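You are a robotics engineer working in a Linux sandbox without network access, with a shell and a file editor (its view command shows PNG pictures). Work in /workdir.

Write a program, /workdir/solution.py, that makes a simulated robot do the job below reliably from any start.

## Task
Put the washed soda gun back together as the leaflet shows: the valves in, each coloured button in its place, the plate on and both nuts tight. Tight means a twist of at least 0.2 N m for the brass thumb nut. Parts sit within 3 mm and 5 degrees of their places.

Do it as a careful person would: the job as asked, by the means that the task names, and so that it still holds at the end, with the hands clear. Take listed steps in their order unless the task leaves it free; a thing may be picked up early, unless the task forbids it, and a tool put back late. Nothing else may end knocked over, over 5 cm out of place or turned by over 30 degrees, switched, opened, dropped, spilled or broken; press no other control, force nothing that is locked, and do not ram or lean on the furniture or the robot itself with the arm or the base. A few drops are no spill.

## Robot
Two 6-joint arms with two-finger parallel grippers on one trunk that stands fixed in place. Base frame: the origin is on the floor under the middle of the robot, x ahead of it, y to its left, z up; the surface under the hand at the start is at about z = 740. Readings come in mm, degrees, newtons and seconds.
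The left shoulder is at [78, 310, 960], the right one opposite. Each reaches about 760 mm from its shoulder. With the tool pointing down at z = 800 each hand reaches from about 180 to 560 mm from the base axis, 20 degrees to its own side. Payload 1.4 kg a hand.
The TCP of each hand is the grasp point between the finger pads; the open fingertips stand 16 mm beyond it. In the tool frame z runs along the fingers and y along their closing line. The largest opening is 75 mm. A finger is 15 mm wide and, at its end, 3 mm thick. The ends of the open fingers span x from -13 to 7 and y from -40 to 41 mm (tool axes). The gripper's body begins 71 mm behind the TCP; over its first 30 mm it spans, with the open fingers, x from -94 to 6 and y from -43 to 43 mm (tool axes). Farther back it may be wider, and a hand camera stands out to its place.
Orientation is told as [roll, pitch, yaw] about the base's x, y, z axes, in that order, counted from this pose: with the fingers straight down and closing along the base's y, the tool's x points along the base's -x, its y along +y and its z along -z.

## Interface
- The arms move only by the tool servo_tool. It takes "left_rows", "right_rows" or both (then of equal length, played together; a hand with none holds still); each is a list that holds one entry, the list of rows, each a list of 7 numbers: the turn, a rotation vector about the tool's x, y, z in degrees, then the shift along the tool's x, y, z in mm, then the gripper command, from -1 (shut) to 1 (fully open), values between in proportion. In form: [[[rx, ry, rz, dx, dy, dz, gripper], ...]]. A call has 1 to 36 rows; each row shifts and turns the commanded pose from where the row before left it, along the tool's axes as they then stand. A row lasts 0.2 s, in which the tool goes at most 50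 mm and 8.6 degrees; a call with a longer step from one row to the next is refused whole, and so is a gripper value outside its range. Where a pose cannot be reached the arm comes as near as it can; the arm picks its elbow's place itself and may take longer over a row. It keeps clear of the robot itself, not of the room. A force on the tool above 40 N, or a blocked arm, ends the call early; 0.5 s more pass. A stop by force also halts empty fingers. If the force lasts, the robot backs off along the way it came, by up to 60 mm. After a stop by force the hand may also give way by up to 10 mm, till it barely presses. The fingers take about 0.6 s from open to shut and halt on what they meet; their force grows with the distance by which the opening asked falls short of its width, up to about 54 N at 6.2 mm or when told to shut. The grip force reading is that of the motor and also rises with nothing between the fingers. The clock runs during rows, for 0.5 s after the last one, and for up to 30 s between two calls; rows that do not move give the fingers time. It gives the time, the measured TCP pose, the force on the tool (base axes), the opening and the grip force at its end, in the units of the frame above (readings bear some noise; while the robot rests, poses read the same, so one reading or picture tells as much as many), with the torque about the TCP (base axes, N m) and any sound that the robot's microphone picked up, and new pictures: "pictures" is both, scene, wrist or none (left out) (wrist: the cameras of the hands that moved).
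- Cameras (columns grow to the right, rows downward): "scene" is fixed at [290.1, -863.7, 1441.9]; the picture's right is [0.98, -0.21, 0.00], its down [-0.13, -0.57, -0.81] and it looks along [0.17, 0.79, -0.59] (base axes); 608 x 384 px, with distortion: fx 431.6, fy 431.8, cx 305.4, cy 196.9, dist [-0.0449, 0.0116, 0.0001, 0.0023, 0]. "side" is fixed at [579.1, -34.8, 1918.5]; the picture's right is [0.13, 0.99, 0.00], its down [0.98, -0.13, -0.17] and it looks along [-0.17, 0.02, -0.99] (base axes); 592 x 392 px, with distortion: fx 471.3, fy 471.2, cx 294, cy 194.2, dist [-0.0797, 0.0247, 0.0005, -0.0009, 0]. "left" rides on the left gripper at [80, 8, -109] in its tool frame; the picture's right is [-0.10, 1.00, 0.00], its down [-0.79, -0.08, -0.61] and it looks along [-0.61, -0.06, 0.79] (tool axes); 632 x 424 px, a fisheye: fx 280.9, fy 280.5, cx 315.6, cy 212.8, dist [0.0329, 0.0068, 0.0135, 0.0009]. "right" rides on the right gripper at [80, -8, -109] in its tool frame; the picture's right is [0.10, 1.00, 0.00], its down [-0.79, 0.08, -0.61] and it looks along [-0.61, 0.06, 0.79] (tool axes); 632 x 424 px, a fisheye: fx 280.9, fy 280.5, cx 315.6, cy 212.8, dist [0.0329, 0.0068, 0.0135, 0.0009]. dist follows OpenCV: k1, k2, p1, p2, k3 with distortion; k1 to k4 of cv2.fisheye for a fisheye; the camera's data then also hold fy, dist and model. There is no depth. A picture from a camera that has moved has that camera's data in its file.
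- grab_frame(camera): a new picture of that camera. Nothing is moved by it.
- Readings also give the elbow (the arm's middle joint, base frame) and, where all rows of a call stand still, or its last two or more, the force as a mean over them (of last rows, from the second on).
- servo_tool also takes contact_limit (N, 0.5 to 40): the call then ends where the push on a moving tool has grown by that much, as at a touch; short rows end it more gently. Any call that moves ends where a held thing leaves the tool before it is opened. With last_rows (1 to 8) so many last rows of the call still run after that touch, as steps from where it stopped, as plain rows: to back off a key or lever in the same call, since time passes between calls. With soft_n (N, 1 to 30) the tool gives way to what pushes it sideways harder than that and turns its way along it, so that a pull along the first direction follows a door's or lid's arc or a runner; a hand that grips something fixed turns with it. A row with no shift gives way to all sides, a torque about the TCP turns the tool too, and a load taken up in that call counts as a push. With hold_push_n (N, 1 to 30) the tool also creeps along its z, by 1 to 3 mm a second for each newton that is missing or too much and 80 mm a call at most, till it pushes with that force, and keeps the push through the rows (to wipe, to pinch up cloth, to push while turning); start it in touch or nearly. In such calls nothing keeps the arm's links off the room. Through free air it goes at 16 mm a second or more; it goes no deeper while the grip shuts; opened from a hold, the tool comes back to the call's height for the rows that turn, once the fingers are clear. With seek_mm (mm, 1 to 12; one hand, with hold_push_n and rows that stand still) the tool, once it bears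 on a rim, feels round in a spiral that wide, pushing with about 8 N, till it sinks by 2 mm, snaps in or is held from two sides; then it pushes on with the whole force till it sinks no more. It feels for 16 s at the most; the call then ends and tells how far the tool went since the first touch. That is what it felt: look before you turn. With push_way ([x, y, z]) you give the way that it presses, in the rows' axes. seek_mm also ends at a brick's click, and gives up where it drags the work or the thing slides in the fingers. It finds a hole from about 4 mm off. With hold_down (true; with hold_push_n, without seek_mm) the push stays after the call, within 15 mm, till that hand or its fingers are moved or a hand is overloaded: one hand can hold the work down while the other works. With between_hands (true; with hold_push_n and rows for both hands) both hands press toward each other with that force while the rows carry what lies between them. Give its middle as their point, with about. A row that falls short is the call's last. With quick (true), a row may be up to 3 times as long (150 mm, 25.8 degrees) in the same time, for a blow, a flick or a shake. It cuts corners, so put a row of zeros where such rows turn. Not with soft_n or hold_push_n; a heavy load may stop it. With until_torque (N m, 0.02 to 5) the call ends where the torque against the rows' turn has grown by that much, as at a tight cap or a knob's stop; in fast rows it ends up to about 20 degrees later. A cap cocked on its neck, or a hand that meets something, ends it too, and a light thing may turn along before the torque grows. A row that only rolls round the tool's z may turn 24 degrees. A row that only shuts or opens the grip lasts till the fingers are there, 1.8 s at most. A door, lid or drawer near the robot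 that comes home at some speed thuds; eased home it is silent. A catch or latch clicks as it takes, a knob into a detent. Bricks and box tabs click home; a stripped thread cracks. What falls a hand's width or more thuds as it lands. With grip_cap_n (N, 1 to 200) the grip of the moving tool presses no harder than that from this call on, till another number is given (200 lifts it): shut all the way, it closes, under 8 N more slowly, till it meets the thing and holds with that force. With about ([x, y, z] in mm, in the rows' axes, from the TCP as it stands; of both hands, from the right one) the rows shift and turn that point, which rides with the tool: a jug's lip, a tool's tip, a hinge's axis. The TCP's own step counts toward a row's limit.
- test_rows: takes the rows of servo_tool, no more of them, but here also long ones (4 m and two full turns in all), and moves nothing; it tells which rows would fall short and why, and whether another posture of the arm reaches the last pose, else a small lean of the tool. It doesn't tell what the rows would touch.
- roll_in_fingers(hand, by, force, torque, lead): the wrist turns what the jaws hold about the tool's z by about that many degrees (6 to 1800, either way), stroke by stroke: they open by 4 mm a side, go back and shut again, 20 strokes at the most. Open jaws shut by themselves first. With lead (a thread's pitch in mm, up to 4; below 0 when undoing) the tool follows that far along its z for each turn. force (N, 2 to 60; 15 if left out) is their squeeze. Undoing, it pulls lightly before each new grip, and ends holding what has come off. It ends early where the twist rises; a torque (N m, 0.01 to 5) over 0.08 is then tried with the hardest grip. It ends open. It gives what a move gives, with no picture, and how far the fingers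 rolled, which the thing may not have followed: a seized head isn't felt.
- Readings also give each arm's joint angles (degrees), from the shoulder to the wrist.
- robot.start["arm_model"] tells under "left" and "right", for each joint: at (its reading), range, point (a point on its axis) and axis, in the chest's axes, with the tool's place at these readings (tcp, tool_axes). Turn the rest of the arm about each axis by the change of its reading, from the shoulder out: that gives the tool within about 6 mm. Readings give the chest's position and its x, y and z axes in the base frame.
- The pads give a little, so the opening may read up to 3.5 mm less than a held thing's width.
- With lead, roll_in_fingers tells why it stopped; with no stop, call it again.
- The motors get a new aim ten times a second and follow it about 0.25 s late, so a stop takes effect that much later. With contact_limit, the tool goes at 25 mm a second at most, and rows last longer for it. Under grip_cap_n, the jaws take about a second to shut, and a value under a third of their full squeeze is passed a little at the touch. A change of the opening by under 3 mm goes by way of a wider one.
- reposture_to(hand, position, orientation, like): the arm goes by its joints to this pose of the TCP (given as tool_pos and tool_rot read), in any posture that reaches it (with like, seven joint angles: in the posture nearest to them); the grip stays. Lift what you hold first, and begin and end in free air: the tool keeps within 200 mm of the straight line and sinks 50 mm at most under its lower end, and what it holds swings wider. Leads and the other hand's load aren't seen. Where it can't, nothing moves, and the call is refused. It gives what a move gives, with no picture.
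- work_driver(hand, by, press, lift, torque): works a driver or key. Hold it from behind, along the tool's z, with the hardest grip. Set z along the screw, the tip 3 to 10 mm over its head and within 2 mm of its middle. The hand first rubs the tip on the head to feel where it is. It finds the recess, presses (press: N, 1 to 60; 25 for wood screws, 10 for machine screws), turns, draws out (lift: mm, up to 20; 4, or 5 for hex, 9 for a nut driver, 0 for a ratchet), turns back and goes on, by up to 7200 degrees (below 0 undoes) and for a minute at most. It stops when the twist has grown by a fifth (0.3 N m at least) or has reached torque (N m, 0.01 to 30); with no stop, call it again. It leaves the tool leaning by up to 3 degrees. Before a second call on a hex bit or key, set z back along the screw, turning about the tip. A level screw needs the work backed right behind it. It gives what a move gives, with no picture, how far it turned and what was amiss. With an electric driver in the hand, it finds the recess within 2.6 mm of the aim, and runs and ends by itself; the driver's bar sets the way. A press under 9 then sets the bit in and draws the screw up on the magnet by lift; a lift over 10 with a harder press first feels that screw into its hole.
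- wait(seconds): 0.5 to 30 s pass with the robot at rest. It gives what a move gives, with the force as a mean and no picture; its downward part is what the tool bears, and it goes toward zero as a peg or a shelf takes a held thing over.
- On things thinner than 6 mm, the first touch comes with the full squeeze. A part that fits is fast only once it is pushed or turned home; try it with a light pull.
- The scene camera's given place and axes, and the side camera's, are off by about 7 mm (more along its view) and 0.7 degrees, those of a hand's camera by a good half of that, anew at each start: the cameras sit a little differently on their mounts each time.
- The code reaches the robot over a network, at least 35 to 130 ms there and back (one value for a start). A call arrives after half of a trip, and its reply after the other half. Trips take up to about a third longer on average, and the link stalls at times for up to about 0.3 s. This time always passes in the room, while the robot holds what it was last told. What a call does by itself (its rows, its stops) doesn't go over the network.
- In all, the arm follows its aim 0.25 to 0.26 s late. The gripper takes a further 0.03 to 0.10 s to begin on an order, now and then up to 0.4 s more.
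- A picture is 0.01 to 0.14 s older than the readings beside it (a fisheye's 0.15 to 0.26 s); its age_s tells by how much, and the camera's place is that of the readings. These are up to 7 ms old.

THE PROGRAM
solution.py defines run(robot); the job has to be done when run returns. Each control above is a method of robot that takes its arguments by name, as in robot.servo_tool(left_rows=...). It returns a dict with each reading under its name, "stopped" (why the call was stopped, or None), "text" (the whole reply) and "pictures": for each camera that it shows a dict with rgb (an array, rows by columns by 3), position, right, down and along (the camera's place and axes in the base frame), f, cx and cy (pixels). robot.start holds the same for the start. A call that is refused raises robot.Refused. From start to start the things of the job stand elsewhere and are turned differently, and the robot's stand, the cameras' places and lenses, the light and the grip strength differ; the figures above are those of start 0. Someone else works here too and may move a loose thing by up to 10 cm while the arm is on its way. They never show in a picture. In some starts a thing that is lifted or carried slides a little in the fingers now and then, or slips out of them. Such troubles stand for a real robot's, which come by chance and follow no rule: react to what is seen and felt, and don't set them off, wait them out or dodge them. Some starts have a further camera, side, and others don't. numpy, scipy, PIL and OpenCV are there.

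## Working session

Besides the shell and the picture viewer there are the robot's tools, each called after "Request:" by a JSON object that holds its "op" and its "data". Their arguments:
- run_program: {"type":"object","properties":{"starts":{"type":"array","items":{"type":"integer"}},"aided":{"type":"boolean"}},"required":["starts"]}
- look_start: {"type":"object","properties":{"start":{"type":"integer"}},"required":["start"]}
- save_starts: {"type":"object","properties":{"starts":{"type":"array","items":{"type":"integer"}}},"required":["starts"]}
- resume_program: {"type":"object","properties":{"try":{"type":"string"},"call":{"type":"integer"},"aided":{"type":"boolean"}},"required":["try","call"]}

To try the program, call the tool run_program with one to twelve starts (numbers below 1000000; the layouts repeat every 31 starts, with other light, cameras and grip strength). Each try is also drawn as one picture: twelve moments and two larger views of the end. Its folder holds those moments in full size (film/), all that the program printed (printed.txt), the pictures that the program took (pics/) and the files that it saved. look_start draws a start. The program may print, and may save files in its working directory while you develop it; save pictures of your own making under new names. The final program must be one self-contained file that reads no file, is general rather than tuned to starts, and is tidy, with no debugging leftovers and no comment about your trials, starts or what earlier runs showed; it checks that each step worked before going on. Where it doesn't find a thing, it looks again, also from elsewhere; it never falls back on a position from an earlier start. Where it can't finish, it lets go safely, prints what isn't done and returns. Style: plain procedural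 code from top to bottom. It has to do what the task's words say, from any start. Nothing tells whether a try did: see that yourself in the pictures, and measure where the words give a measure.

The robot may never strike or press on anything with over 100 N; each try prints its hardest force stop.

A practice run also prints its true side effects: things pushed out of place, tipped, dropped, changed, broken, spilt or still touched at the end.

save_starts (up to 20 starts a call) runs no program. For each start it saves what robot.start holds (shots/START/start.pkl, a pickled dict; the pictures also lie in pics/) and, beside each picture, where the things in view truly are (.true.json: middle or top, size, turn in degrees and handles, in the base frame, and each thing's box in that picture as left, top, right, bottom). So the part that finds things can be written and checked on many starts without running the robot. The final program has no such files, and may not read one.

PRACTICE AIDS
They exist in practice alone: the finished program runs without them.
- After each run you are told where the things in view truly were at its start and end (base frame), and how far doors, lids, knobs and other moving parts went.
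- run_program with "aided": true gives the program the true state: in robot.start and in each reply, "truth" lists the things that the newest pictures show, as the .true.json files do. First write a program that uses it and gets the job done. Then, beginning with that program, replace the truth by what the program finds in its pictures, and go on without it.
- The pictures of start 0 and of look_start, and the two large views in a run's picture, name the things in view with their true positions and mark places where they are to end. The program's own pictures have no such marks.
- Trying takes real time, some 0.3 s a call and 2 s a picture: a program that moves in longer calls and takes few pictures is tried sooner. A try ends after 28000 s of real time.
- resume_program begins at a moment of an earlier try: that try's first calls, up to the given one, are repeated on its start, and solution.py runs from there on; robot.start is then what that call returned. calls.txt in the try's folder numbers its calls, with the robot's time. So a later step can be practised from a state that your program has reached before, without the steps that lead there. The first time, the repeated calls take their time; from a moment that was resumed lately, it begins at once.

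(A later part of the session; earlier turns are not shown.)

View /workdir/v/a.png

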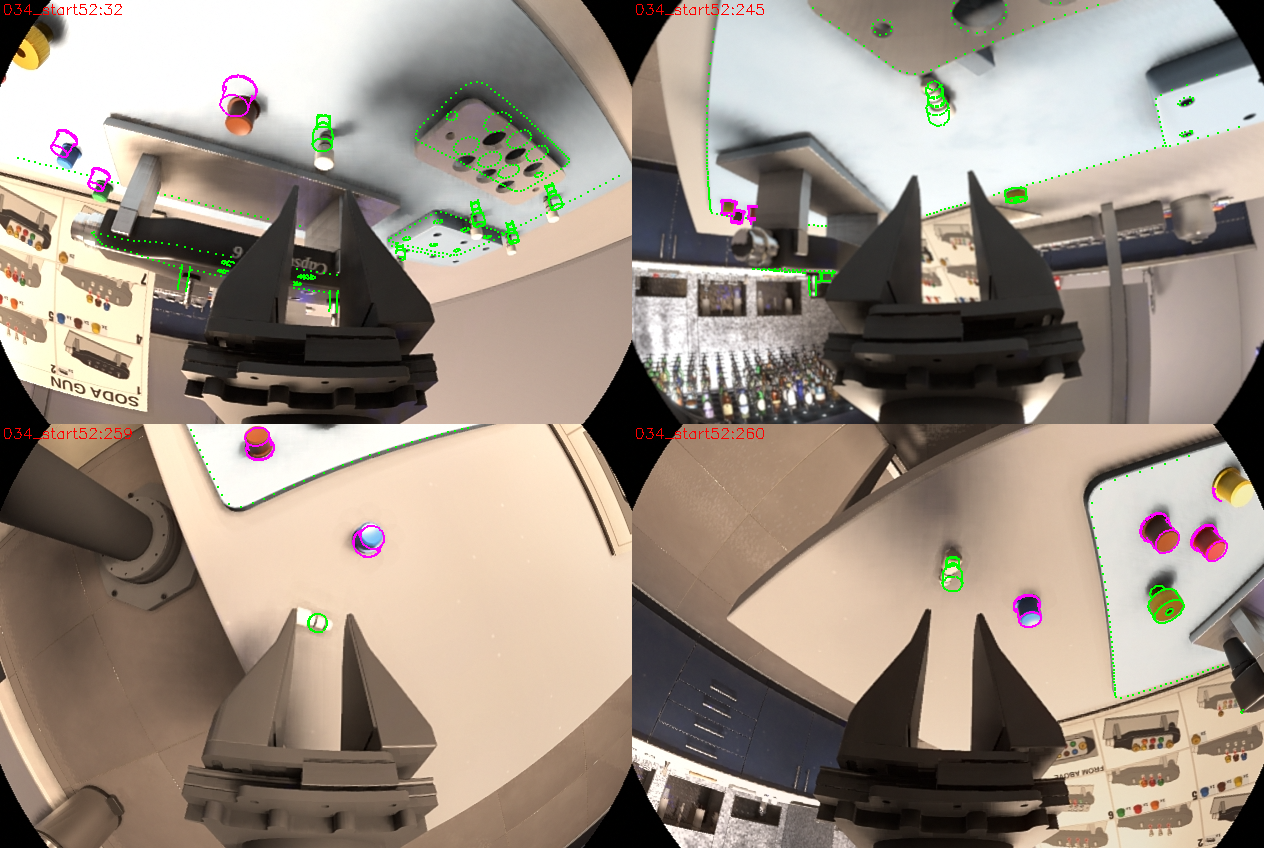

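```bash
cd /workdir; ls; wc -l src/*.py; cat src/e_plan.py
```

```text
__pycache__
build.sh
dev
lg
lst.py
mont.py
pics
runs
shots
solution.py
src
src_031
src_033
src_034
start0
v
   251 src/a_geometry.py
   304 src/b_vision.py
   218 src/c_parts.py
   213 src/d_motion.py
   323 src/e_plan.py
   745 src/f_steps.py
  2054 total


# ---------------------------------------------------------------- planning grips

# Where each thing is gripped: height on its axis, how far the fingertips pass that, and its width there.
HOLDS = {'valve': (9.5, 3.5, 12), 'button': (3, 5, 17), 'nut': (5, 6, 25), 'plate': (0, 4, 58)}
FLANGE_HOLD, STUD_HOLD = (-7.7, 5, 21), (16, 8, 6)
# Height of each part's middle over the gun's top when it is put on, and how far it slides in on the way there.
SEATING = {'valve': (-3.7, 17.2), 'button': (9.2, 9.3), 'plate': (6.5, 19), 'nut': (26, 8)}
# How far from upright each part may be let go and still stand.
STEADY = {'valve': 3, 'button': 18, 'nut': 7, 'plate': 3}
LEANS = np.arange(-40, 51, 5.0)
# How far a part that cannot be gripped is raked in at a time.
RAKE = 45.0


def pad_point(lean, depth):
    """The point amid the pads that is this much higher than their lowest corner."""
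    down = about(Y, lean) @ Z
    tip = np.multiply.outer(1.5 + lean / 10, X) + 16.5 * Z
    lowest = np.maximum(down @ [FINGER_FRONT, 0, 16.5], down @ [-3.5, 0, 16.5])
    return tip + (lowest - (tip * down).sum(-1) - depth)[..., None] * down


def pose_costs(hand, p, R, width, things, headroom=40):
    """How awkward each of these poses is to come down to; infinite where it cannot be done."""
    room = np.minimum(joints_at(hand, p, R)[1], joints_at(hand, p + headroom * Z, R)[1])
    costs, fine = np.full(len(p), np.inf), np.flatnonzero(room > 3)
    balls = hand_balls(hand, width)
    for rise in (0, RISE / 2, RISE):
        crowd = crowding(balls, p[fine] + rise * Z, R[fine], things)
        costs[fine] = np.where(crowd < 0.72, (costs[fine] if rise else (14 / room[fine]) ** 2) + crowd ** 2, np.inf)
        fine = fine[crowd < 0.72]
    return costs


def grip_poses(part, heading, lean, bank):
    """For hands that point these ways: the tool's poses, the part's axis once the jaws have squared it, and its width."""
    kind, R = part['kind'], attitude(heading, lean, bank)
    height, depth, width = FLANGE_HOLD if kind == 'button' and tilt_of(part) > 135 else HOLDS[kind]
    axis = part['R'][:, 2] @ R
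    endwise = np.abs(axis[..., 1:2]) > 0.8
    contact = part['p'] + height * part['R'][:, 2] * (1 - axis[..., 1:2] ** 2)
    squared = unit(axis * np.where(endwise, Y, X + Z))
    width = np.where(endwise[..., 0], np.ptp(SOLIDS[kind][:, 2:4]), width)
    if kind != 'plate':
        depth = np.minimum(depth, contact[..., 2] - ground_at(part['p']) - np.maximum(1.8, 0.6 + (width / 2 + 8) * np.abs(R[..., 2, 1])))
    return contact - rotated(R, pad_point(lean, depth)), R, squared, width


def mishaps(hand, p, R, middle, things):
    """The cost of grips that would pinch a neighbour of the part, or in which the gun hides it from the camera."""
    neighbours = [thing for thing in things if any(thing is part for part in job.loose)]
    costs = np.where(crowding(hand_balls(hand, 0), p, R, neighbours, 0) < 0.72, 0, np.inf)
    if any(thing is job.gun for thing in things):
        eyes = p + R @ job.mount[hand]['p']
        costs += 10 * np.any([hidden_by(job.gun, eyes + rise * Z, middle + offset) for rise in (0, 40)
                              for offset in 9 * axes_at(90, 90)], axis=0)
    return costs


def listed(hand, part, costs, **fields):
    """The ways to a part that can be taken, each as a dict, the handiest first; those like one that has failed come later."""
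    for failed in job.failed_grips:
        if failed['hand'] == hand and length(place_on(failed, failed['middle']) - part['p']) < 20:
            costs = costs + 6 * np.exp(-(length(turn_of(fields['R'] @ failed['R'].T)) / 30) ** 2)
    fields.update(cost=costs, middle=rotated(fields['R'].swapaxes(1, 2), part['p'] - fields['p']))
    return [dict({name: values[k] for name, values in fields.items()}, hand=hand) for k in np.argsort(costs) if costs[k] < np.inf]


def ways_to_hold(hand, part, things, banks=(0,)):
    """All grips that this hand can take on a loose part; for a toppled one that has no other, the jaws are banked about it."""
    plate = part['kind'] == 'plate'
    heading, lean, bank = combinations(bearing(part['R'][:, 0 if plate else 2]) + np.arange(0, 360, 180 if plate else 10), LEANS, banks)
    p, R, axis, width = grip_poses(part, heading, lean, bank)
    askew = angle_between(rotated(R, axis), part['R'][:, 2])
    opening = np.minimum(width + np.where(bank, 8 + askew / 3, 12 + askew / 2), 75)
    costs = (askew / 12) ** 2 + (bank / 9) ** 2 + (joints_at(hand, p, R)[0][:, 5] / 90) ** 2 + np.abs(axis[:, 1])
    for wide in np.unique(np.ceil(opening / 2) * 2):
        alike = np.ceil(opening / 2) * 2 == wide
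        costs[alike] += pose_costs(hand, p[alike], R[alike], wide, things)
    fine = costs < np.inf
    costs[fine] += mishaps(hand, p[fine], R[fine], part['p'], things)
    if costs.min() > 8 and banks == (0,) and 15 < tilt_of(part) < 165 and not plate:
        return ways_to_hold(hand, part, things, (-20, -13, 0, 13, 20))
    return listed(hand, part, costs, p=p, R=R, heading=heading, lean=lean, bank=bank, axis=axis, width=width, opening=opening)


def ways_to_rake(hand, part, things):
    """Ways to lay the shut fingers over a small part's far edge; rolled, so that the camera is aside, the hand reaches farther."""
    points = place_on(part, EDGES[part['kind']][:, :3])
    heading, lean, roll = combinations(bearing(part['p'] - SHOULDER[hand]) + np.arange(-20, 21, 10), (45, 50, 55, 60), (-90, 90))
    R, outward = attitude(heading, lean) @ about(Z, roll), about(Z, heading) @ X
    tips = part['p'] + outward * (((points - part['p']) @ outward.T).max(0) + 6)[:, None]
    tips[:, 2] = max(points[:, 2].max() - 12, ground_at(part['p']) + 3)
    p = tips - R @ [-2, 0, 16.5]
    costs = pose_costs(hand, p, R, 0, things) + pose_costs(hand, p - RAKE * outward + 10 * Z, R, 0, things)
    return listed(hand, part, costs, p=p, R=R, lean=lean, outward=outward, opening=0 * lean)


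def distinct_grips(part):
    """The handiest grip of each hand for each way in which the part can sit in the fingers."""
    grips = {}
    for hand in HANDS:
        for grip in ways_to_hold(hand, part, obstacles([part])):
            along = grip['R'][:, 0] @ part['R'][:, 2] > 0 and tilt_of(part) > 15
            grips.setdefault((hand, grip['lean'], along, round(grip['axis'][1])), grip)
    return list(grips.values())


def seated(seat):
    """A part as it stands when it has been put on this seat."""
    return new_thing(seat['kind'], place_on(job.gun, seat['place'] + SEATING[seat['kind']][0] * Z), job.gun['R'])


def ways_to_seat(grip, part, seat):
    """Tool axes that bring a gripped part to its seat on the gun, with their costs."""
    lean = np.degrees(np.arctan2(-grip['axis'][0], -grip['axis'][2]))
    if abs(grip['axis'][1]) > 0.5 or not -20 <= lean <= 32:
        return np.eye(3)[None], np.array([np.inf])
    R = job.gun['R'] @ attitude(np.arange(0, 360, 180 if part['kind'] == 'plate' else 10), lean)
    p = seated(seat)['p'] - R @ grip['middle']
    costs = pose_costs(grip['hand'], p, R, grip['width'] + 5, obstacles([part]), SEATING[part['kind']][1] + 45)
    return R, costs + ((lean - 8) / 14) ** 2 + (joints_at(grip['hand'], p, R)[0][:, 5] / 90) ** 2


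def plan_seating(part, seat):
    """The best way to take a part straight to its seat, as its cost, the grip and the tool's axes there."""
    best = np.inf, None, None
    for grip in distinct_grips(part):
        R, costs = ways_to_seat(grip, part, seat)
        if grip['cost'] + costs.min() < best[0]:
            best = grip['cost'] + costs.min(), grip, R[costs.argmin()]
    return best


def from_shoulders(points):
    return np.array([length((points - SHOULDER[hand])[..., :2]) for hand in HANDS])


def free_spots(part, shunned):
    """Places to set a part down, with their costs: flat, in the open and near a hand that also reaches the gun."""
    x, y = combinations(np.arange(300, 520, 20.0), np.arange(-500, 501, 20.0))
    spots, size = np.c_[x, y, 0 * x + 780], RADIUS[part['kind']]
    grounds = np.array([ground_at(spots + (size + 12) * way) for way in axes_at(90, 45)])
    spots[:, 2] = ground_at(spots)
    gaps = [distance_to(one, spots + 10 * Z) for one in job.loose if one is not part]
    gaps += [distance_to(gun, spots + 10 * Z) - 45 for gun in [job.gun, *shunned]]
    gap = np.min(gaps, axis=0) - size
    reach = np.maximum(from_shoulders(spots) - 430, 0) + np.maximum(330 - from_shoulders(spots), 0)
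    reach += 2 * np.maximum(from_shoulders(job.gun['p']) - 530, 0)[:, None] * (not shunned)
    costs = (reach.min(0) / 40) ** 2 + np.maximum(70 - gap, 0) / 20 + np.maximum(360 - x, 0) / 30 + 2 * (spots[:, 2] < BOARD - 3)
    fine = (np.abs(grounds - spots[:, 2]).max(0) < 1) & (spots[:, 2] < BOARD + 3) & (gap > 15)
    fine &= (((spots - job.board['p']) @ job.board['R'])[:, 1] > -150) & (distance_to(job.board, spots) < 115)
    return spots[fine], costs[fine]


def can_be_raised(part, middles, axes):
    """Tells for places of a lying part whether a hand can take it so that it stands up when the hand leans the other way."""
    both = attitude(bearing(axes) + 180, 45), attitude(bearing(axes), -40)
    return np.any([np.maximum(*(pose_costs(hand, middles + 11 * Z, R, width, obstacles([part])) for width in (0, 40))) < 2.5
                   for hand in HANDS for R in both], axis=0)


def way_to_set_down(grip, part, upright, spots, spot_costs):
    """How to set a gripped part down on its foot or its side: the cost, the tool's axes and the place of the part."""
    kind, hand = part['kind'], grip['hand']
    tilts = angle_between(attitude(0, LEANS) @ grip['axis'], Z)
    amiss = tilts / STEADY[kind] if upright else np.abs(tilts - LYING_TILT.get(kind, np.inf)) / 28
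    merit = 2 * amiss + (LEANS / 70) ** 2
    if amiss[merit.argmin()] > 1 or not len(spots):
        return np.inf, None, None
    handy = np.argsort(spot_costs + np.maximum(from_shoulders(spots)[HANDS.index(hand)] - 430, 0) / 40)[:80 if upright else 150:3]
    k, heading = combinations(handy, np.arange(-120, 121, 20))
    R = attitude(heading, LEANS[merit.argmin()] + 0 * heading)
    axes = R @ grip['axis']
    middles = spots[k] + resting_height(kind, axes[0]) * Z
    p = middles - R @ grip['middle']
    costs = pose_costs(hand, p + Z, R, grip['width'] + 14, obstacles([part]))
    costs += merit.min() + spot_costs[k] + (joints_at(hand, p, R)[0][:, 5] / 90) ** 2
    if not upright:
        gains_anyway = tilt_of(part) > 135 or from_shoulders(part['p']).min() > 530
        costs += np.where(can_be_raised(part, middles, axes), 50, 70 if gains_anyway else np.inf)
    return costs.min(), R[costs.argmin()], middles[costs.argmin()]


def plan_relay(part, shunned=()):
    """The best grip to stand a part on a free spot or, failing that, to lay it there so that it can then be stood up."""
    spots, best = free_spots(part, shunned), (np.inf, None)
    grips = sorted(distinct_grips(part), key=lambda grip: grip['cost'])
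    for upright in (True, False) if tilt_of(part) > 15 else (True,):
        for grip in grips:
            if grip['cost'] + 50 * (not upright) < best[0]:
                best = min(best, (grip['cost'] + way_to_set_down(grip, part, upright, *spots)[0], grip), key=lambda way: way[0])
    return best[1]


# ---------------------------------------------------------------- planning where the gun goes
# The gun is too heavy to carry. Eased up by one stud it trails after the hand like a cart; places
# and directions on the table are complex numbers here.

TRAIL = {0: 140.0, 1: -70.0}


def flat(points):
    return points[..., 0] + 1j * points[..., 1]


def gap_to_gun(centre, way, points):
    """How far points on the table are from the gun's foot, for each of its poses."""
    local = (points - centre[..., None]) / way[..., None]
    return np.hypot(np.maximum(np.abs(local.real - 25) - 123, 0), np.maximum(np.abs(local.imag) - 45, 0))


def trailed(stud, pulls):
    """The gun's places and directions after each 10 mm by which a stud is drawn these ways."""
    start, end = flat(place_on(job.gun, [STUDS[stud], TRAIL[stud] * X]))
    centres, ways = [], []
    for step in range(25):
        head = start + 10 * step * pulls
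        way = (end - head) / np.abs(end - head) * np.sign(TRAIL[stud])
        end = head + way * (TRAIL[stud] - STUDS[stud, 0])
        centres, ways = centres + [head - way * STUDS[stud, 0]], ways + [way]
    return np.array(centres), np.array(ways)


def on_board(centre, way):
    """The corners of the gun's foot in the board's axes, for each of its poses."""
    corners = centre[..., None] + way[..., None] * np.array([-98 + 45j, -98 - 45j, 148 + 45j, 148 - 45j])
    return (corners - flat(job.board['p'])) / flat(job.board['R'][:, 0])


def overhang(centre, way):
    """How far each corner of the gun's foot is beyond the board's edge."""
    corners = on_board(centre, way)
    return np.maximum(np.abs(corners.real) - SOLIDS['board'][0, 4], np.abs(corners.imag) - SOLIDS['board'][0, 5])


def climbing(centres, ways):
    """Tells for each of the gun's poses on its way whether a foot is about to come up onto the board."""
    over = overhang(centres, ways)
    return ((over > -10) & (over < 45) & (np.gradient(over, axis=0) < -0.5) & (over[0] > 0)).any(-1)


def corridors(grips):
    """Some of the handier of these ways to a part, each as the low balls of the hand: places and radii."""
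    least = min((grip['cost'] for grip in grips), default=0)
    grips, found = [grip for grip in grips if grip['cost'] < least + 6], []
    for grip in grips[::len(grips) // 12 + 1]:
        balls = hand_balls(grip['hand'], grip['opening'])[::-1]
        balls = np.vstack([balls[:13], balls[13::6]])
        low = place_on(grip, balls[:, :3])[:, 2] - balls[:, 3] < GUN_TOP + 25
        found.append((flat(place_on(grip, balls[low, :3])), balls[low, 3]))
    return found


def without_gun(ways_to, part, hands):
    things = obstacles([part, job.gun, *job.gun['riders']])
    return [way for hand in hands for way in ways_to(hand, part, things)]


def bars(centre, way, ways_in):
    """Tells for each of the gun's poses whether there are ways to a part and it bars them all."""
    barred = np.full(centre.shape, bool(ways_in))
    for places, radii in ways_in:
        barred &= (gap_to_gun(centre, way, places) - radii).min(-1) < 10
    return barred


def gun_costs(centre, way, ways_to_plate):
    """How unhandy the gun is at these poses: for both hands, and for one of those that can bring the plate."""
    reach = np.array([np.abs(centre - flat(SHOULDER[hand])) for hand in HANDS])
    over, for_plate = np.stack([centre.real, centre.imag, np.full(centre.shape, GUN_TOP + 75)], -1), -np.inf
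    for hand, ways_in in ways_to_plate.items():
        room = np.max([joints_at(hand, over, attitude(np.angle(way, deg=True) + flip, 15))[1] for flip in (0, 180)], axis=0)
        for_plate = np.maximum(for_plate, np.minimum(room, 15) - 20 * bars(centre, way, ways_in))
    cost = np.maximum(reach.min(0) - 470, 0) / 8 + np.maximum(reach.max(0) - 500, 0) / 25 + np.maximum(420 - centre.real, 0) / 10
    cost += 0.5 * (overhang(centre, way).max(-1) > 10) + 9 * (on_board(centre, way).imag.min(-1) < -150)
    return cost + (15 - for_plate) / 2


def grips_on_stud(stud, shift):
    """The best hand and tool axes to draw a stud this far, with their cost."""
    heading, lean = combinations(np.arange(-90, 91, 15), np.arange(10, 51, 10.0))
    R, best = attitude(heading, lean), (np.inf, None, None)
    p = place_on(job.gun, STUDS[stud] + STUD_HOLD[0] * Z) - rotated(R, pad_point(lean, STUD_HOLD[1]))
    for hand in HANDS:
        costs = pose_costs(hand, p, R, 22, obstacles()) + (lean / 30) ** 2 + (joints_at(hand, p, R)[0][:, 5] / 50) ** 2
        costs[np.minimum(joints_at(hand, p + shift, R)[1], joints_at(hand, p + 2 * RISE * Z, R)[1]) < 14] = np.inf
        best = (costs.min(), hand, (heading[costs.argmin()], lean[costs.argmin()])) if costs.min() < best[0] else best
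    return best


def plan_drag(least_gain):
    """The pull that makes the gun handiest, if one gains enough: stud, shift, the gun's poses and the parts in its way."""
    parts = [part for part in job.loose if part is not job.plate]
    ways_in = [corridors(without_gun(ways_to_hold, part, HANDS) or without_gun(ways_to_rake, part, HANDS)) for part in parts]
    ways_to_plate = {hand: corridors([grip for grip in without_gun(ways_to_hold, part, [hand]) if 0 <= grip['lean'] <= 25])
                     for hand in HANDS for part in job.loose if part is job.plate}
    ways_to_plate = {hand: ways for hand, ways in ways_to_plate.items() if ways} or dict.fromkeys(HANDS, [])
    fixed = [place_on(job.board, top_outline(solid, 15)[:, :3]) for solid in SOLIDS['board'][1:]]
    fixed += [place_on(part, top_outline(SOLIDS['plate'][0], 15)[:, :3]) for part in job.loose if part is job.plate]
    pulls, options = np.exp(1j * np.radians(np.arange(0, 360, 15))), []
    for stud in (0, 1):
        centre, way = trailed(stud, pulls)
        cost, barred = gun_costs(centre, way, ways_to_plate), np.stack([bars(centre, way, ways) for ways in ways_in], -1)
        gaps = gap_to_gun(centre, way, flat(np.array([part['p'] for part in parts]))) - [RADIUS[part['kind']] for part in parts]
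        swept = np.logical_or.accumulate(gaps < np.minimum(gaps[0, 0] - 3, 15 + 12 * climbing(centre, way)[..., None]))
        now = cost[0, 0] + 8 * barred[0, 0].sum()
        cost += 8 * (barred & ~swept).sum(-1) + 0.7 * swept.sum(-1) + 1.5 + 0.7 * stud + np.arange(25)[:, None] / 25
        cost += sum(10 * (np.abs(pulls - pull) < 0.4) for failed, pull in job.failed_pulls if failed == stud)
        gaps = gap_to_gun(centre, way, flat(np.vstack(fixed)))
        cost[np.logical_or.accumulate((gaps < np.minimum(gaps[0, 0] - 1, 18)).any(-1)) | (swept & barred[0, 0]).any(-1)] = np.inf
        cost[:2] = cost[:, (pulls / way[0]).real * np.sign(TRAIL[stud]) > 0.3] = np.inf
        options += [(cost[k, i], stud, 10 * k * np.array([pulls[i].real, pulls[i].imag, 0]), centre[:k + 1, i], way[:k + 1, i], swept[k, i])
                    for k, i in zip(*np.nonzero(cost < now - least_gain))]
    trace('gun cost', now, 'barred', barred[0, 0].sum(), 'options', len(options))  #DEV
    for cost, stud, shift, centres, ways, swept in sorted(options, key=lambda option: option[0])[:150]:
        if grips_on_stud(stud, shift)[0] < np.inf:
            poses = [new_thing('gun', [c.real, c.imag, GUN_TOP], about(Z, np.angle(w, deg=True))) for c, w in zip(centres, ways)]
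            trace('drag', cost, stud, shift, 'to', poses[-1]['p'], bearing(poses[-1]['R'][:, 0]), 'blockers', swept.sum())  #DEV
            return stud, shift, poses[::-2], [part for part, hit in zip(parts, swept) if hit]
    return None
```

```bash
cd /workdir; sed -n 1,420p src/f_steps.py
```

```text
# ---------------------------------------------------------------- getting to know the table

# Where the left hand first looks from: x, y, z, heading, lean. The right hand does so mirrored.
SURVEY = [(290, 330, 980, 0, 5), (440, 330, 970, 0, 12), (450, 100, 970, -20, 12), (300, 100, 980, -20, 5)]
# Each colour as red over green, green over blue and brightness, all as logarithms.
HUES = {'blue': (-0.54, -0.46, -0.24), 'brown': (0.45, 0.26, -0.74), 'yellow': (0.22, 1.11, -0.37),
        'green': (-0.78, 0.60, -0.43), 'red': (1.18, 0.02, -0.18), 'orange': (0.64, 0.80, -0.06)}
# Down at their work the arms hang this much lower than the views from above make out.
DROOP = 1.4
EVERYWHERE, ATTEMPTS = 1000, 7
ATTEMPTS = 3  #DEV
# A nut runs down this many degrees, 1 mm a turn, and is taken to be tight at this twist in N m.
THREAD, TIGHT = 2160, 0.4


def begin(robot):
    job.robot, job.reply, job.hand, job.held, job.grip, job.loose = robot, robot.start, 'left', None, None, []
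    job.errors, job.lag = {hand: np.zeros((2, 6)) for hand in HANDS}, {}
    job.command, job.width, job.mount, job.drags, job.overviews = {}, {}, {}, 0, 0
    job.failed_grips, job.failed_pulls = [], []
    job.stand = new_thing('stand', 900 * Z, np.eye(3))
    # Till they have been found, the large things are kept far under the floor.
    job.board, job.plate, job.gun, job.leaflet, job.wall = (new_thing(kind, -5000 * Z, np.eye(3))
                                                            for kind in ('board', 'plate', 'gun', 'leaflet', 'wall'))
    for hand in HANDS:
        (p, R), picture = arm_pose(read_joints(robot.start, hand)), robot.start['pictures'][hand]
        axes = turn(turn_of(np.array([picture['right'], picture['down'], picture['along']]).T))
        job.mount[hand] = dict(p=(picture['position'] - SHOULDER[hand] - p) @ R, R=R.T @ axes)
        job.width[hand] = min(75, robot.start[hand + '_width'])
        take_command(hand)


def overview(hand):
    """Views of the hand's half of the table from high up, from somewhat elsewhere each time."""
    side, aside = np.sign(SHOULDER[hand][1]), (0, 1, -1)[job.overviews // 2 % 3]
    job.overviews += 1
    views = [follow(hand, [joints_for(hand, np.array([x, side * (y + 40 * aside), z]), attitude(side * (heading + 15 * aside), lean))],
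                    8, picture=True) for x, y, z, heading, lean in SURVEY]
    follow(hand, [PARKED[hand]])
    return views


def calibrate(views, reaches):
    doubts = [[30, 30, 0.1, 0.05, 0.05, 8], [5, 5, 0.5, 0.2, 0.2, 5], [5, 5, 3, 2, 2, 5]]
    shares = adjust(views, [job.board, job.plate, job.gun], doubts, reaches, calibrate=True)
    trace('calibrate', shares, 'gun', job.gun['p'], bearing(job.gun['R'][:, 0]), *[e.ravel() for e in job.errors.values()])  #DEV
    return shares


def survey():
    """Looks the table over with both hands, finds everything on it and calibrates arms and cameras on the large things."""
    views, boards, job.overviews = [], [], job.overviews + job.overviews % 2
    for hand in HANDS:
        follow(hand, [PARKED[hand]])
    for hand in HANDS:
        own = overview(hand)
        find_mount(hand, own + [new_view(hand, job.robot.start)])
        boards.append(find_board(hand, own))
        views += own
    job.board = max(boards, key=lambda found: found[1])[0]
    for hand, (board, _) in zip(HANDS, boards):
        job.errors[hand][1, 0] += np.clip(job.board['p'][0] - board['p'][0], -30, 30)
    for view in views:
        aim(view)
    adjust(views, [job.board], [30, 30, 0.1, 0.05, 0.05, 8], (20, 14, 10, 7, 5, 4, 3), calibrate=True)
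    job.plate, job.gun = locate('plate', views, BOARD + 14, 2.5), locate('gun', views, GUN_TOP, 2.0)
    fit_gun(views, [])
    if calibrate(views, (4, 3, 2, 2, 1.5)).min() < 0.3:
        raise Trouble('board, plate and gun are not all in sight')
    job.leaflet, job.loose, job.focus = find_leaflet(views), [job.plate], job.gun['p']
    job.wall = new_thing('wall', place_on(job.board, -790 * X), job.board['R'])
    look_round(views, likely_spots([study(view) for view in views], job.board['p'], EVERYWHERE), job.board['p'], EVERYWHERE, 12)
    calibrate(views, (14, 10, 7, 5, 4, 3, 2, 2, 1.5))
    if not fit_gun(views, [locate('gun', views, GUN_TOP, 2.0)]):
        raise Trouble('the gun is not in sight')
    calibrate(views, (5, 4, 3, 2, 2, 1.5))
    find_parts(views, job.board['p'], EVERYWHERE)
    job.stand['p'][0] = max(job.errors[hand][1, 0] for hand in HANDS)
    for hand in HANDS:
        job.errors[hand][1, 2] -= DROOP
    shift_thing(job.gun, -DROOP * Z, np.eye(3))


def fit_gun(views, guesses):
    """Fits the gun, with all that is on it, from where it was and from these guesses, each also end for end and a port off.

    Tells whether the best of these fits is a good one.
    """
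    fitted, shares = [], []
    for guess in [job.gun] + guesses:
        for angle, slide in zip(*combinations((0, 180), (0, -28, 28))):
            gun = dict(job.gun, riders=[dict(rider) for rider in job.gun['riders']])
            shift_thing(gun, place_on(guess, slide * X) - gun['p'], guess['R'] @ about(Z, angle) @ gun['R'].T)
            share = adjust(views, [gun], [8, 8, 2, 1.2, 1.2, 6], (12, 8, 5, 3, 2))[0]
            ends = adjust(views, [new_thing('gun ends', gun['p'], gun['R'])], [1, 1, 1, 0.3, 0.3, 0.5], (3, 2), [gun])[0]
            fitted, shares = fitted + [gun], shares + [share + 0.5 * ends]
    best = fitted[int(np.argmax(shares))]
    shift_thing(job.gun, best['p'] - job.gun['p'], best['R'] @ job.gun['R'].T)
    trace('fit gun', np.array(shares), job.gun['p'], bearing(job.gun['R'][:, 0]), true_near(views[-1], 'gun', job.gun['p']))  #DEV
    return max(shares) > 0.48


def look_round(views, spots, centre, radius, count):
    """Adds close views of what has been seen least round a place, above all of these spots."""
    grid = table_grid(30.0).reshape(-1, 3)
    grid = grid[(length((grid - centre)[:, :2]) < radius) & may_hold_part(grid)]
    points = np.vstack([grid, *spots])
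    worth = np.r_[0.15 * np.exp(-distance_to(job.board, grid) / 50), 8 / (8 + np.arange(len(spots)))]
    apart = length(points[:, None] - points)
    seen = sum((sight_weights(view, points) ** 2 for view in views), 0 * worth)
    for _ in range(count if len(points) else 0):
        need = worth * np.exp(-2 * seen)
        k = (need * (np.exp(-(apart / 90) ** 2) @ need)).argmax()
        view = look_at(points[k], 185, [view for view in views if sight_weights(view, points[k:k + 1])[0] > 0.5])
        trace('look round', points[k], need[k], view and (view['hand'], length(view['eye'] - points[k])))  #DEV
        seen += 0.5 * np.exp(-(apart[k] / 40) ** 2) + (sight_weights(view, points) ** 2 if view else 0)
        views += [view] if view else []


def find_parts(views, centre, radius):
    """Finds the lacking parts round a place; while any still lack, it looks again and is content with less."""
    for least in (0.45, 0.4, 0.33):
        spots = gather(views, centre, radius, least)
        if not lacking():
            return
        look_round(views, spots, centre, radius, 4)
    gather(views, centre, radius, FAINT)
    gather(views, job.gun['p'], 130, 0.4, GUN_TOP + 15 - BOARD)


def looks_at(point, distance, earlier=()):
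    views = []
    for _ in range(2):
        views += filter(None, [look_at(point, distance, [*earlier, *views])])
    if not views:
        raise Trouble('there is no good place to look from')
    return views


def refind_gun():
    """Finds the gun anew, from further sides if need be, and then the board; returns the views that show the gun."""
    earlier = []
    for distance in (210, 260, 210):
        views = looks_at(job.gun['p'] + 30 * Z, distance, earlier)
        if fit_gun(views, [locate('gun', some, GUN_TOP, 2.0) for some in (views, views[:1], views[-1:])]):
            refind_board(views + [view for view in [look_at(place_on(job.board, RACK_HOLES.mean(0)), 230)] if view])
            return views
        earlier += views
    raise Trouble('the gun is not in sight')


def refind_board(views):
    """The board lies loose and may have slid, with all that stands on it."""
    board, doubts, reaches = dict(job.board), [15, 15, 0.1, 0.05, 0.05, 2], (40, 28, 20, 14, 10, 7, 4, 3)
    share = adjust(views, [board], doubts, reaches, [job.gun])[0]
    if share < 0.25:
        park(job.hand)
        views = overview('left') + overview('right')
        board = locate('board', views, BOARD, 8)
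        share = adjust(views, [board], doubts, reaches, [job.gun])[0]
    trace('board moved', board['p'] - job.board['p'], turn_of(board['R'] @ job.board['R'].T), share, len(views))  #DEV
    if share > 0.25 and length(board['p'] - job.board['p']) > 7:
        job.board['riders'] = [part for part in job.loose if ground_at(part['p']) > BOARD - 3]
        shift_thing(job.board, board['p'] - job.board['p'], board['R'] @ job.board['R'].T)
        job.board['riders'] = []


def refind_plate():
    views = looks_at(job.plate['p'] + 10 * Z, 260)
    guesses = [locate('plate', views, top, 2.5) for top in (BOARD + 14, BOARD + 5, TABLE + 5, GUN_TOP + 22)]
    shares = [adjust(views, [guess], [5, 5, 3, 4, 4, 5], (7, 5, 3, 2, 1.5), [job.gun])[0] for guess in guesses]
    job.plate.update(guesses[int(np.argmax(shares))])
    trace('refind plate', shares, job.plate['p'], tilt_of(job.plate))  #DEV


def refind_parts(places):
    """Finds anew the small parts round these places, and then all that still lack."""
    places, views = np.array(places) * [1, 1, 0] + (BOARD + 10) * Z, []
    job.loose = [part for part in job.loose if part is job.plate or length((part['p'] - places)[:, :2]).min() > 110]
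    for place, radius, count in [(place, 150, 4) for place in places] + [(places[0], EVERYWHERE, 10)]:
        if lacking():
            look_round(views, [place], place, radius, count)
            find_parts(views, place, radius)


def loose(kind):
    return [part for part in job.loose if part['kind'] == kind]


def forget(part):
    job.loose = [one for one in job.loose if one is not part]


def part_on(seat):
    return next((part for part in job.gun['riders'] if part['seat'] is seat), None)


def parts_for(seat):
    """The loose parts that suit a seat; the buttons are first shared out among the open colours as fits best."""
    parts = loose(seat['kind'])
    if seat['kind'] != 'button':
        return parts
    colours = [one['colour'] for one in SEATS if 'colour' in one and not part_on(one)]
    misfit = np.array([[length((part['hue'] - HUES[name]) / [0.1, 0.12, 0.35]) for part in parts] for name in colours])
    rows, columns = linear_sum_assignment(misfit.reshape(len(colours), -1) ** 2)
    return [parts[k] for row, k in zip(rows, columns)
            if colours[row] == seat['colour'] and (len(parts) == len(colours) or misfit[row, k] < 2.5)]


# ---------------------------------------------------------------- keeping things in sight

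def sight_part(view, part, span):
    """Fits a resting part in a close view; tells whether it is there and as the plan took it to be."""
    if part is job.plate:
        found = dict(part)
        there = adjust([view], [found], [span, span, 1, 0.5, 0.5, 3], np.geomspace(1.5 * span, 1.5, 8), obstacles([part]))[0] > 0.4
        trace('plate', found['p'], there, true_near(view, 'plate', part['p']))  #DEV
    else:
        views, others = [study(view)], [job.board, job.gun]
        for other in job.loose:
            if 0 < length(other['p'] - part['p']) < 60 and other is not job.plate:
                blot_out(views, other)
        turns = np.arange(-4 * span, 4 * span + 1, span) if 15 < tilt_of(part) < 165 else [0]
        found = polish(views, best_match(views, [dict(part, R=about(Z, a) @ part['R']) for a in turns], span, 1, others), others)
        reverse = best_match(views, [dict(found, R=swing(Z, -found['R'][:, 2]))], 5, 1, others)
        trace('sight', found['kind'], found['p'], 'moved', found['p'] - part['p'], 'tilt', tilt_of(found), found['score'], 'reverse', reverse['score'], true_near(view, part['kind'], part['p']))  #DEV
        there = found['score'] > max(FAINT, reverse['score'] - 0.03)
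        # A glancing view tells little of the part's distance.
        sight = unit(part['p'] - view['eye'])
        found['p'] = found['p'] - sight * [1, 1, 0] * ((found['p'] - part['p']) @ sight) * max(0, 1 - (sight[2] / 0.35) ** 2)
    if there:
        part.update(found)
    return there


def sight_gun(view):
    """Fits the gun in a close view, starting from the height and tilt at which it rests."""
    was = job.gun['p']  #DEV
    height, up = job.gun['rest']
    shift_thing(job.gun, (height - job.gun['p'][2]) * Z, swing(job.gun['R'][:, 2], up))
    share = adjust([view], [job.gun], [4, 4, 1, 0.2, 0.2, 2], (14, 10, 7, 5, 3.5, 2.5, 2, 1.5), [job.held] if job.held else [])[0]
    trace('gun', job.gun['p'], 'moved', job.gun['p'] - was, 'tilt', tilt_of(job.gun), share)  #DEV
    if share < 0.28:
        raise Trouble('the gun is not where it was')


def carry_with(pose):
    job.held.update(p=place_on(pose, job.grip['p']), R=pose['R'] @ job.grip['R'])


def note_grip(pose):
    job.grip.update(p=(job.held['p'] - pose['p']) @ pose['R'], R=pose['R'].T @ job.held['R'])


def sight_held(view, search=False):
    """Fits the part in the fingers; a search in free air also finds one that has slid or swung there."""
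    part, across = job.held, view['R'][:, 1]
    was, share = job.grip['p'], 0  #DEV
    if view['width'] < 4:
        raise Trouble('the %s has left the fingers' % part['kind'])
    carry_with(view)
    if part is job.plate:
        guesses = [dict(part, R=about(across, a) @ part['R']) for a in (0, -6, 6, -13, 13, -22, 22)]
        shares = [adjust([view], [one], [3, 1, 3, 1, 4, 1], (10, 6, 4, 2.5, 1.5), [job.gun], axes=view['R'])[0] for one in guesses]
        part.update(guesses[int(np.argmax(shares))])
        share = max(shares)  #DEV
    else:
        if search:
            search_held(view, across)
        adjust([view], [part], [0.5, 0.3, 0.5, 0.5, 0.8 + search, 0.5], (2, 1.5), [job.gun], axes=view['R'])
    note_grip(view)
    trace('held', job.grip['p'], 'axis', job.grip['R'][:, 2], 'moved', job.grip['p'] - was, share, 'at', part['p'], true_near(view, part['kind'], part['p']))  #DEV


def search_held(view, across):
    """A picture does not tell the part's distance, so one that has moved since it was first seen is taken to have sunk."""
    part, views = job.held, [study(view)]
    plane = unit(np.cross(across, part['p'] - view['eye'])), 0.1 * across
    here = best_match(views, [part], 1 if 'seen' in job.grip else 3, 0.5, plane=plane)
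    moved = best_match(views, [dict(part, R=about(across, a) @ part['R']) for a in (0, -10, 10, -20, 20, -35, 35)],
                       9, 0.6, plane=(Z if 'seen' in job.grip else plane[0], plane[1]))
    trace('held scores', here['score'], moved['score'], length(moved['p'] - part['p']), length(turn_of(moved['R'] @ part['R'].T)))  #DEV
    part.update(moved if moved['score'] > max(0.3, here['score'] + 0.15) else here)
    job.grip['seen'] = True


def presence(views, part, seat):
    """How clearly views show a part on a seat: over 0 if it is there, under 0 if it is not."""
    gun = dict(job.gun, riders=[one for one in job.gun['riders'] if one is not part])
    if seat['kind'] == 'plate':
        return adjust(views, [dict(part)], 0.2, (2, 1.5), [gun])[0] - 0.5
    score = best_match([study(view) for view in views], [part], 1.5, 0.75, [gun, *gun['riders']])['score']
    if seat['kind'] == 'valve':
        return score + 0.15 - adjust(views, [new_thing('port', place_on(gun, seat['place']), gun['R'])], 0.4, (2, 1.5), [gun])[0]
    return score - 0.08


# ---------------------------------------------------------------- handling

def centre_jaws(hand, shift):
    """Moves the jaws sideways by rolling the wrist, which follows small steps best."""
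    goal, short = joints_of(hand)[5] + shift / np.radians(WRIST_TO_TCP[0]), 0
    for _ in range(4):
        before, short = short, goal - joints_of(hand)[5]
        if abs(short) < 0.5:
            break
        start = commanded(hand)[5] if before * short > 0 else goal - short + np.sign(short) * PLAY[5]
        follow(hand, [np.r_[commanded(hand)[:5], start + short]])


def shut_on(hand, width):
    set_opening(hand, 0)
    if not width - 4.5 < job.reply[hand + '_width'] < width + 3:
        raise Trouble('the fingers did not shut on the thing as they should')


def take(part, grip):
    """Grips a loose part and lifts it, unless a closer look shows that this grip will not do; tells whether it did."""
    hand, facing = grip['hand'], 0 if part is job.plate else 2
    offset, job.focus = grip['heading'] - bearing(part['R'][:, facing]), part['p']
    job.failed_grips.append(grip)
    if not sight_part(travel(hand, grip['p'] + 40 * Z, grip['R'], grip['opening']), part, 12):
        raise Trouble('a %s is not where it was' % part['kind'])
    for _ in range(4):
        heading = offset + bearing(part['R'][:, facing]) if part is job.plate or 15 < tilt_of(part) < 165 else grip['heading']
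        p, R, axis, width = grip_poses(part, heading, grip['lean'], grip['bank'])
        if (joints_at(hand, p + RISE * Z, R)[1] < 1 or joints_at(hand, p, R)[1] < 2
                or crowding(hand_balls(hand, grip['opening']), p[None], R[None], obstacles([part])) > 0.95):
            trace('REPLAN')  #DEV
            lift(hand, 35, False)
            return False
        lower(hand, p, R)
        view = look(hand)
        sight_part(view, part, 5)
        miss = grip_poses(part, heading, grip['lean'], grip['bank'])[0] - view['p']
        trace('take miss', miss)  #DEV
        if abs(miss[2]) < 2 and length(miss[:2]) < 3:
            break
    centre_jaws(hand, miss @ view['R'][:, 1])
    shut_on(hand, width)
    forget(part)
    pose, sign = pose_of(hand), np.sign(part['R'][:, 1] @ R[:, 1])
    R = np.array([np.cross(sign * Y, axis), sign * Y, axis]).T if part is job.plate else swing(Z, axis)
    job.held, job.grip = part, dict(hand=hand, p=(part['p'] - pose['p']) @ pose['R'] * [1, 0, 1], R=R, width=width,
                                    origin=(pose['R'], part['p']))
    sight_held(lift(hand, 35), True)
    job.failed_grips.pop()
    return True


def let_go(gap):
    """Opens the fingers this far on each side and lifts the hand off; returns the view from there."""
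    hand, width = job.grip['hand'], job.grip['width']
    job.held = job.grip = None
    follow(hand, [joints_of(hand)] * 2, width + 2 * gap)
    return lift(hand, 35)


def set_down(shunned=()):
    """Sets the held part down on a free spot, upright if it can be, or else where it was taken from."""
    part, hand = job.held, job.grip['hand']
    grip, spots = dict(job.grip, axis=job.grip['R'][:, 2], middle=job.grip['p']), free_spots(part, shunned)
    cost, R, place = min((way_to_set_down(grip, part, upright, *spots) for upright in (True, False)), key=lambda way: way[0])
    R, place = (R, place) if cost < np.inf else job.grip['origin']
    trace('set down', cost, place, angle_between(R @ grip['axis'], Z))  #DEV
    travel(hand, place - R @ job.grip['p'] + 45 * Z, R)
    axis = R @ job.grip['R'][:, 2]
    if angle_between(axis, Z) < STEADY[part['kind']] + 3:
        R, axis = swing(axis, Z) @ R, Z
    p = np.r_[place[:2], ground_at(place) + resting_height(part['kind'], axis)] - R @ job.grip['p']
    lower(hand, p + 8 * Z, R, 2.5)
    follow(hand, descent(hand, p - 2 * Z, R) + [joints_for(hand, p + job.lag[hand] - 2 * Z, R, -push * Z) for push in (1, 2.5, 2.5)])
    carry_with(pose_of(hand))
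    if part is not job.plate:
        rests = Z if angle_between(axis, Z) < 25 else about(Z, bearing(axis)) @ about(Y, LYING_TILT[part['kind']]) @ Z
        part.update(part_at(part['kind'], part['p'], rests, ground_at(place)))
    job.loose.append(part)
    if not sight_part(let_go(7), part, 12):
        raise Trouble('a %s has not stayed as it was set down' % part['kind'])


def rake(part):
    """Draws a part toward the robot under the shut fingers and finds it anew; tells whether there was a way to."""
    ways = [way for hand in HANDS for way in ways_to_rake(hand, part, obstacles([part])) if part is not job.plate]
    if not ways:
        return False
    way, job.focus = min(ways, key=lambda way: way['cost']), part['p']
    hand, R = way['hand'], way['R']
    trace('RAKE', part['kind'], part['p'], tilt_of(part), hand, way['lean'], way['cost'], joints_at(hand, way['p'], R))  #DEV
    job.failed_grips.append(way)
    if not sight_part(travel(hand, way['p'] + 45 * Z, R, 2), part, 12):
        raise Trouble('a %s is not where it was' % part['kind'])
    p = part['p'] - R @ way['middle']
    lower(hand, p + 20 * Z, R, 3, 20)
    trace('before rake', true_near(look(hand), part['kind'], part['p']))  #DEV
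    p = p + job.lag[hand]
    follow(hand, line(hand, p + 20 * Z, p, R, 4) + line(hand, p, p - RAKE * way['outward'], R, 3))
    trace('after rake', true_near(look(hand), part['kind'], part['p']))  #DEV
    lift(hand, 35, False)
    refind_parts([part['p']])
    return True


def relay(part, shunned=()):
    """Brings a part to where it is handier; tells whether it got there."""
    grip, job.focus = plan_relay(part, shunned), part['p']
    if not grip and not rake(part):
        raise Trouble('a %s is out of reach' % part['kind'])
    grip and trace('RELAY', part['kind'], part['p'], tilt_of(part), grip['hand'], grip['heading'], grip['lean'], grip['bank'], grip['cost'])  #DEV
    if not grip or not take(part, grip):
        return False
    set_down(shunned)
    return True


def squared(R):
    """Tool axes near these with which the held part stands as it must on the gun."""
    up = job.gun['R'][:, 2]
```

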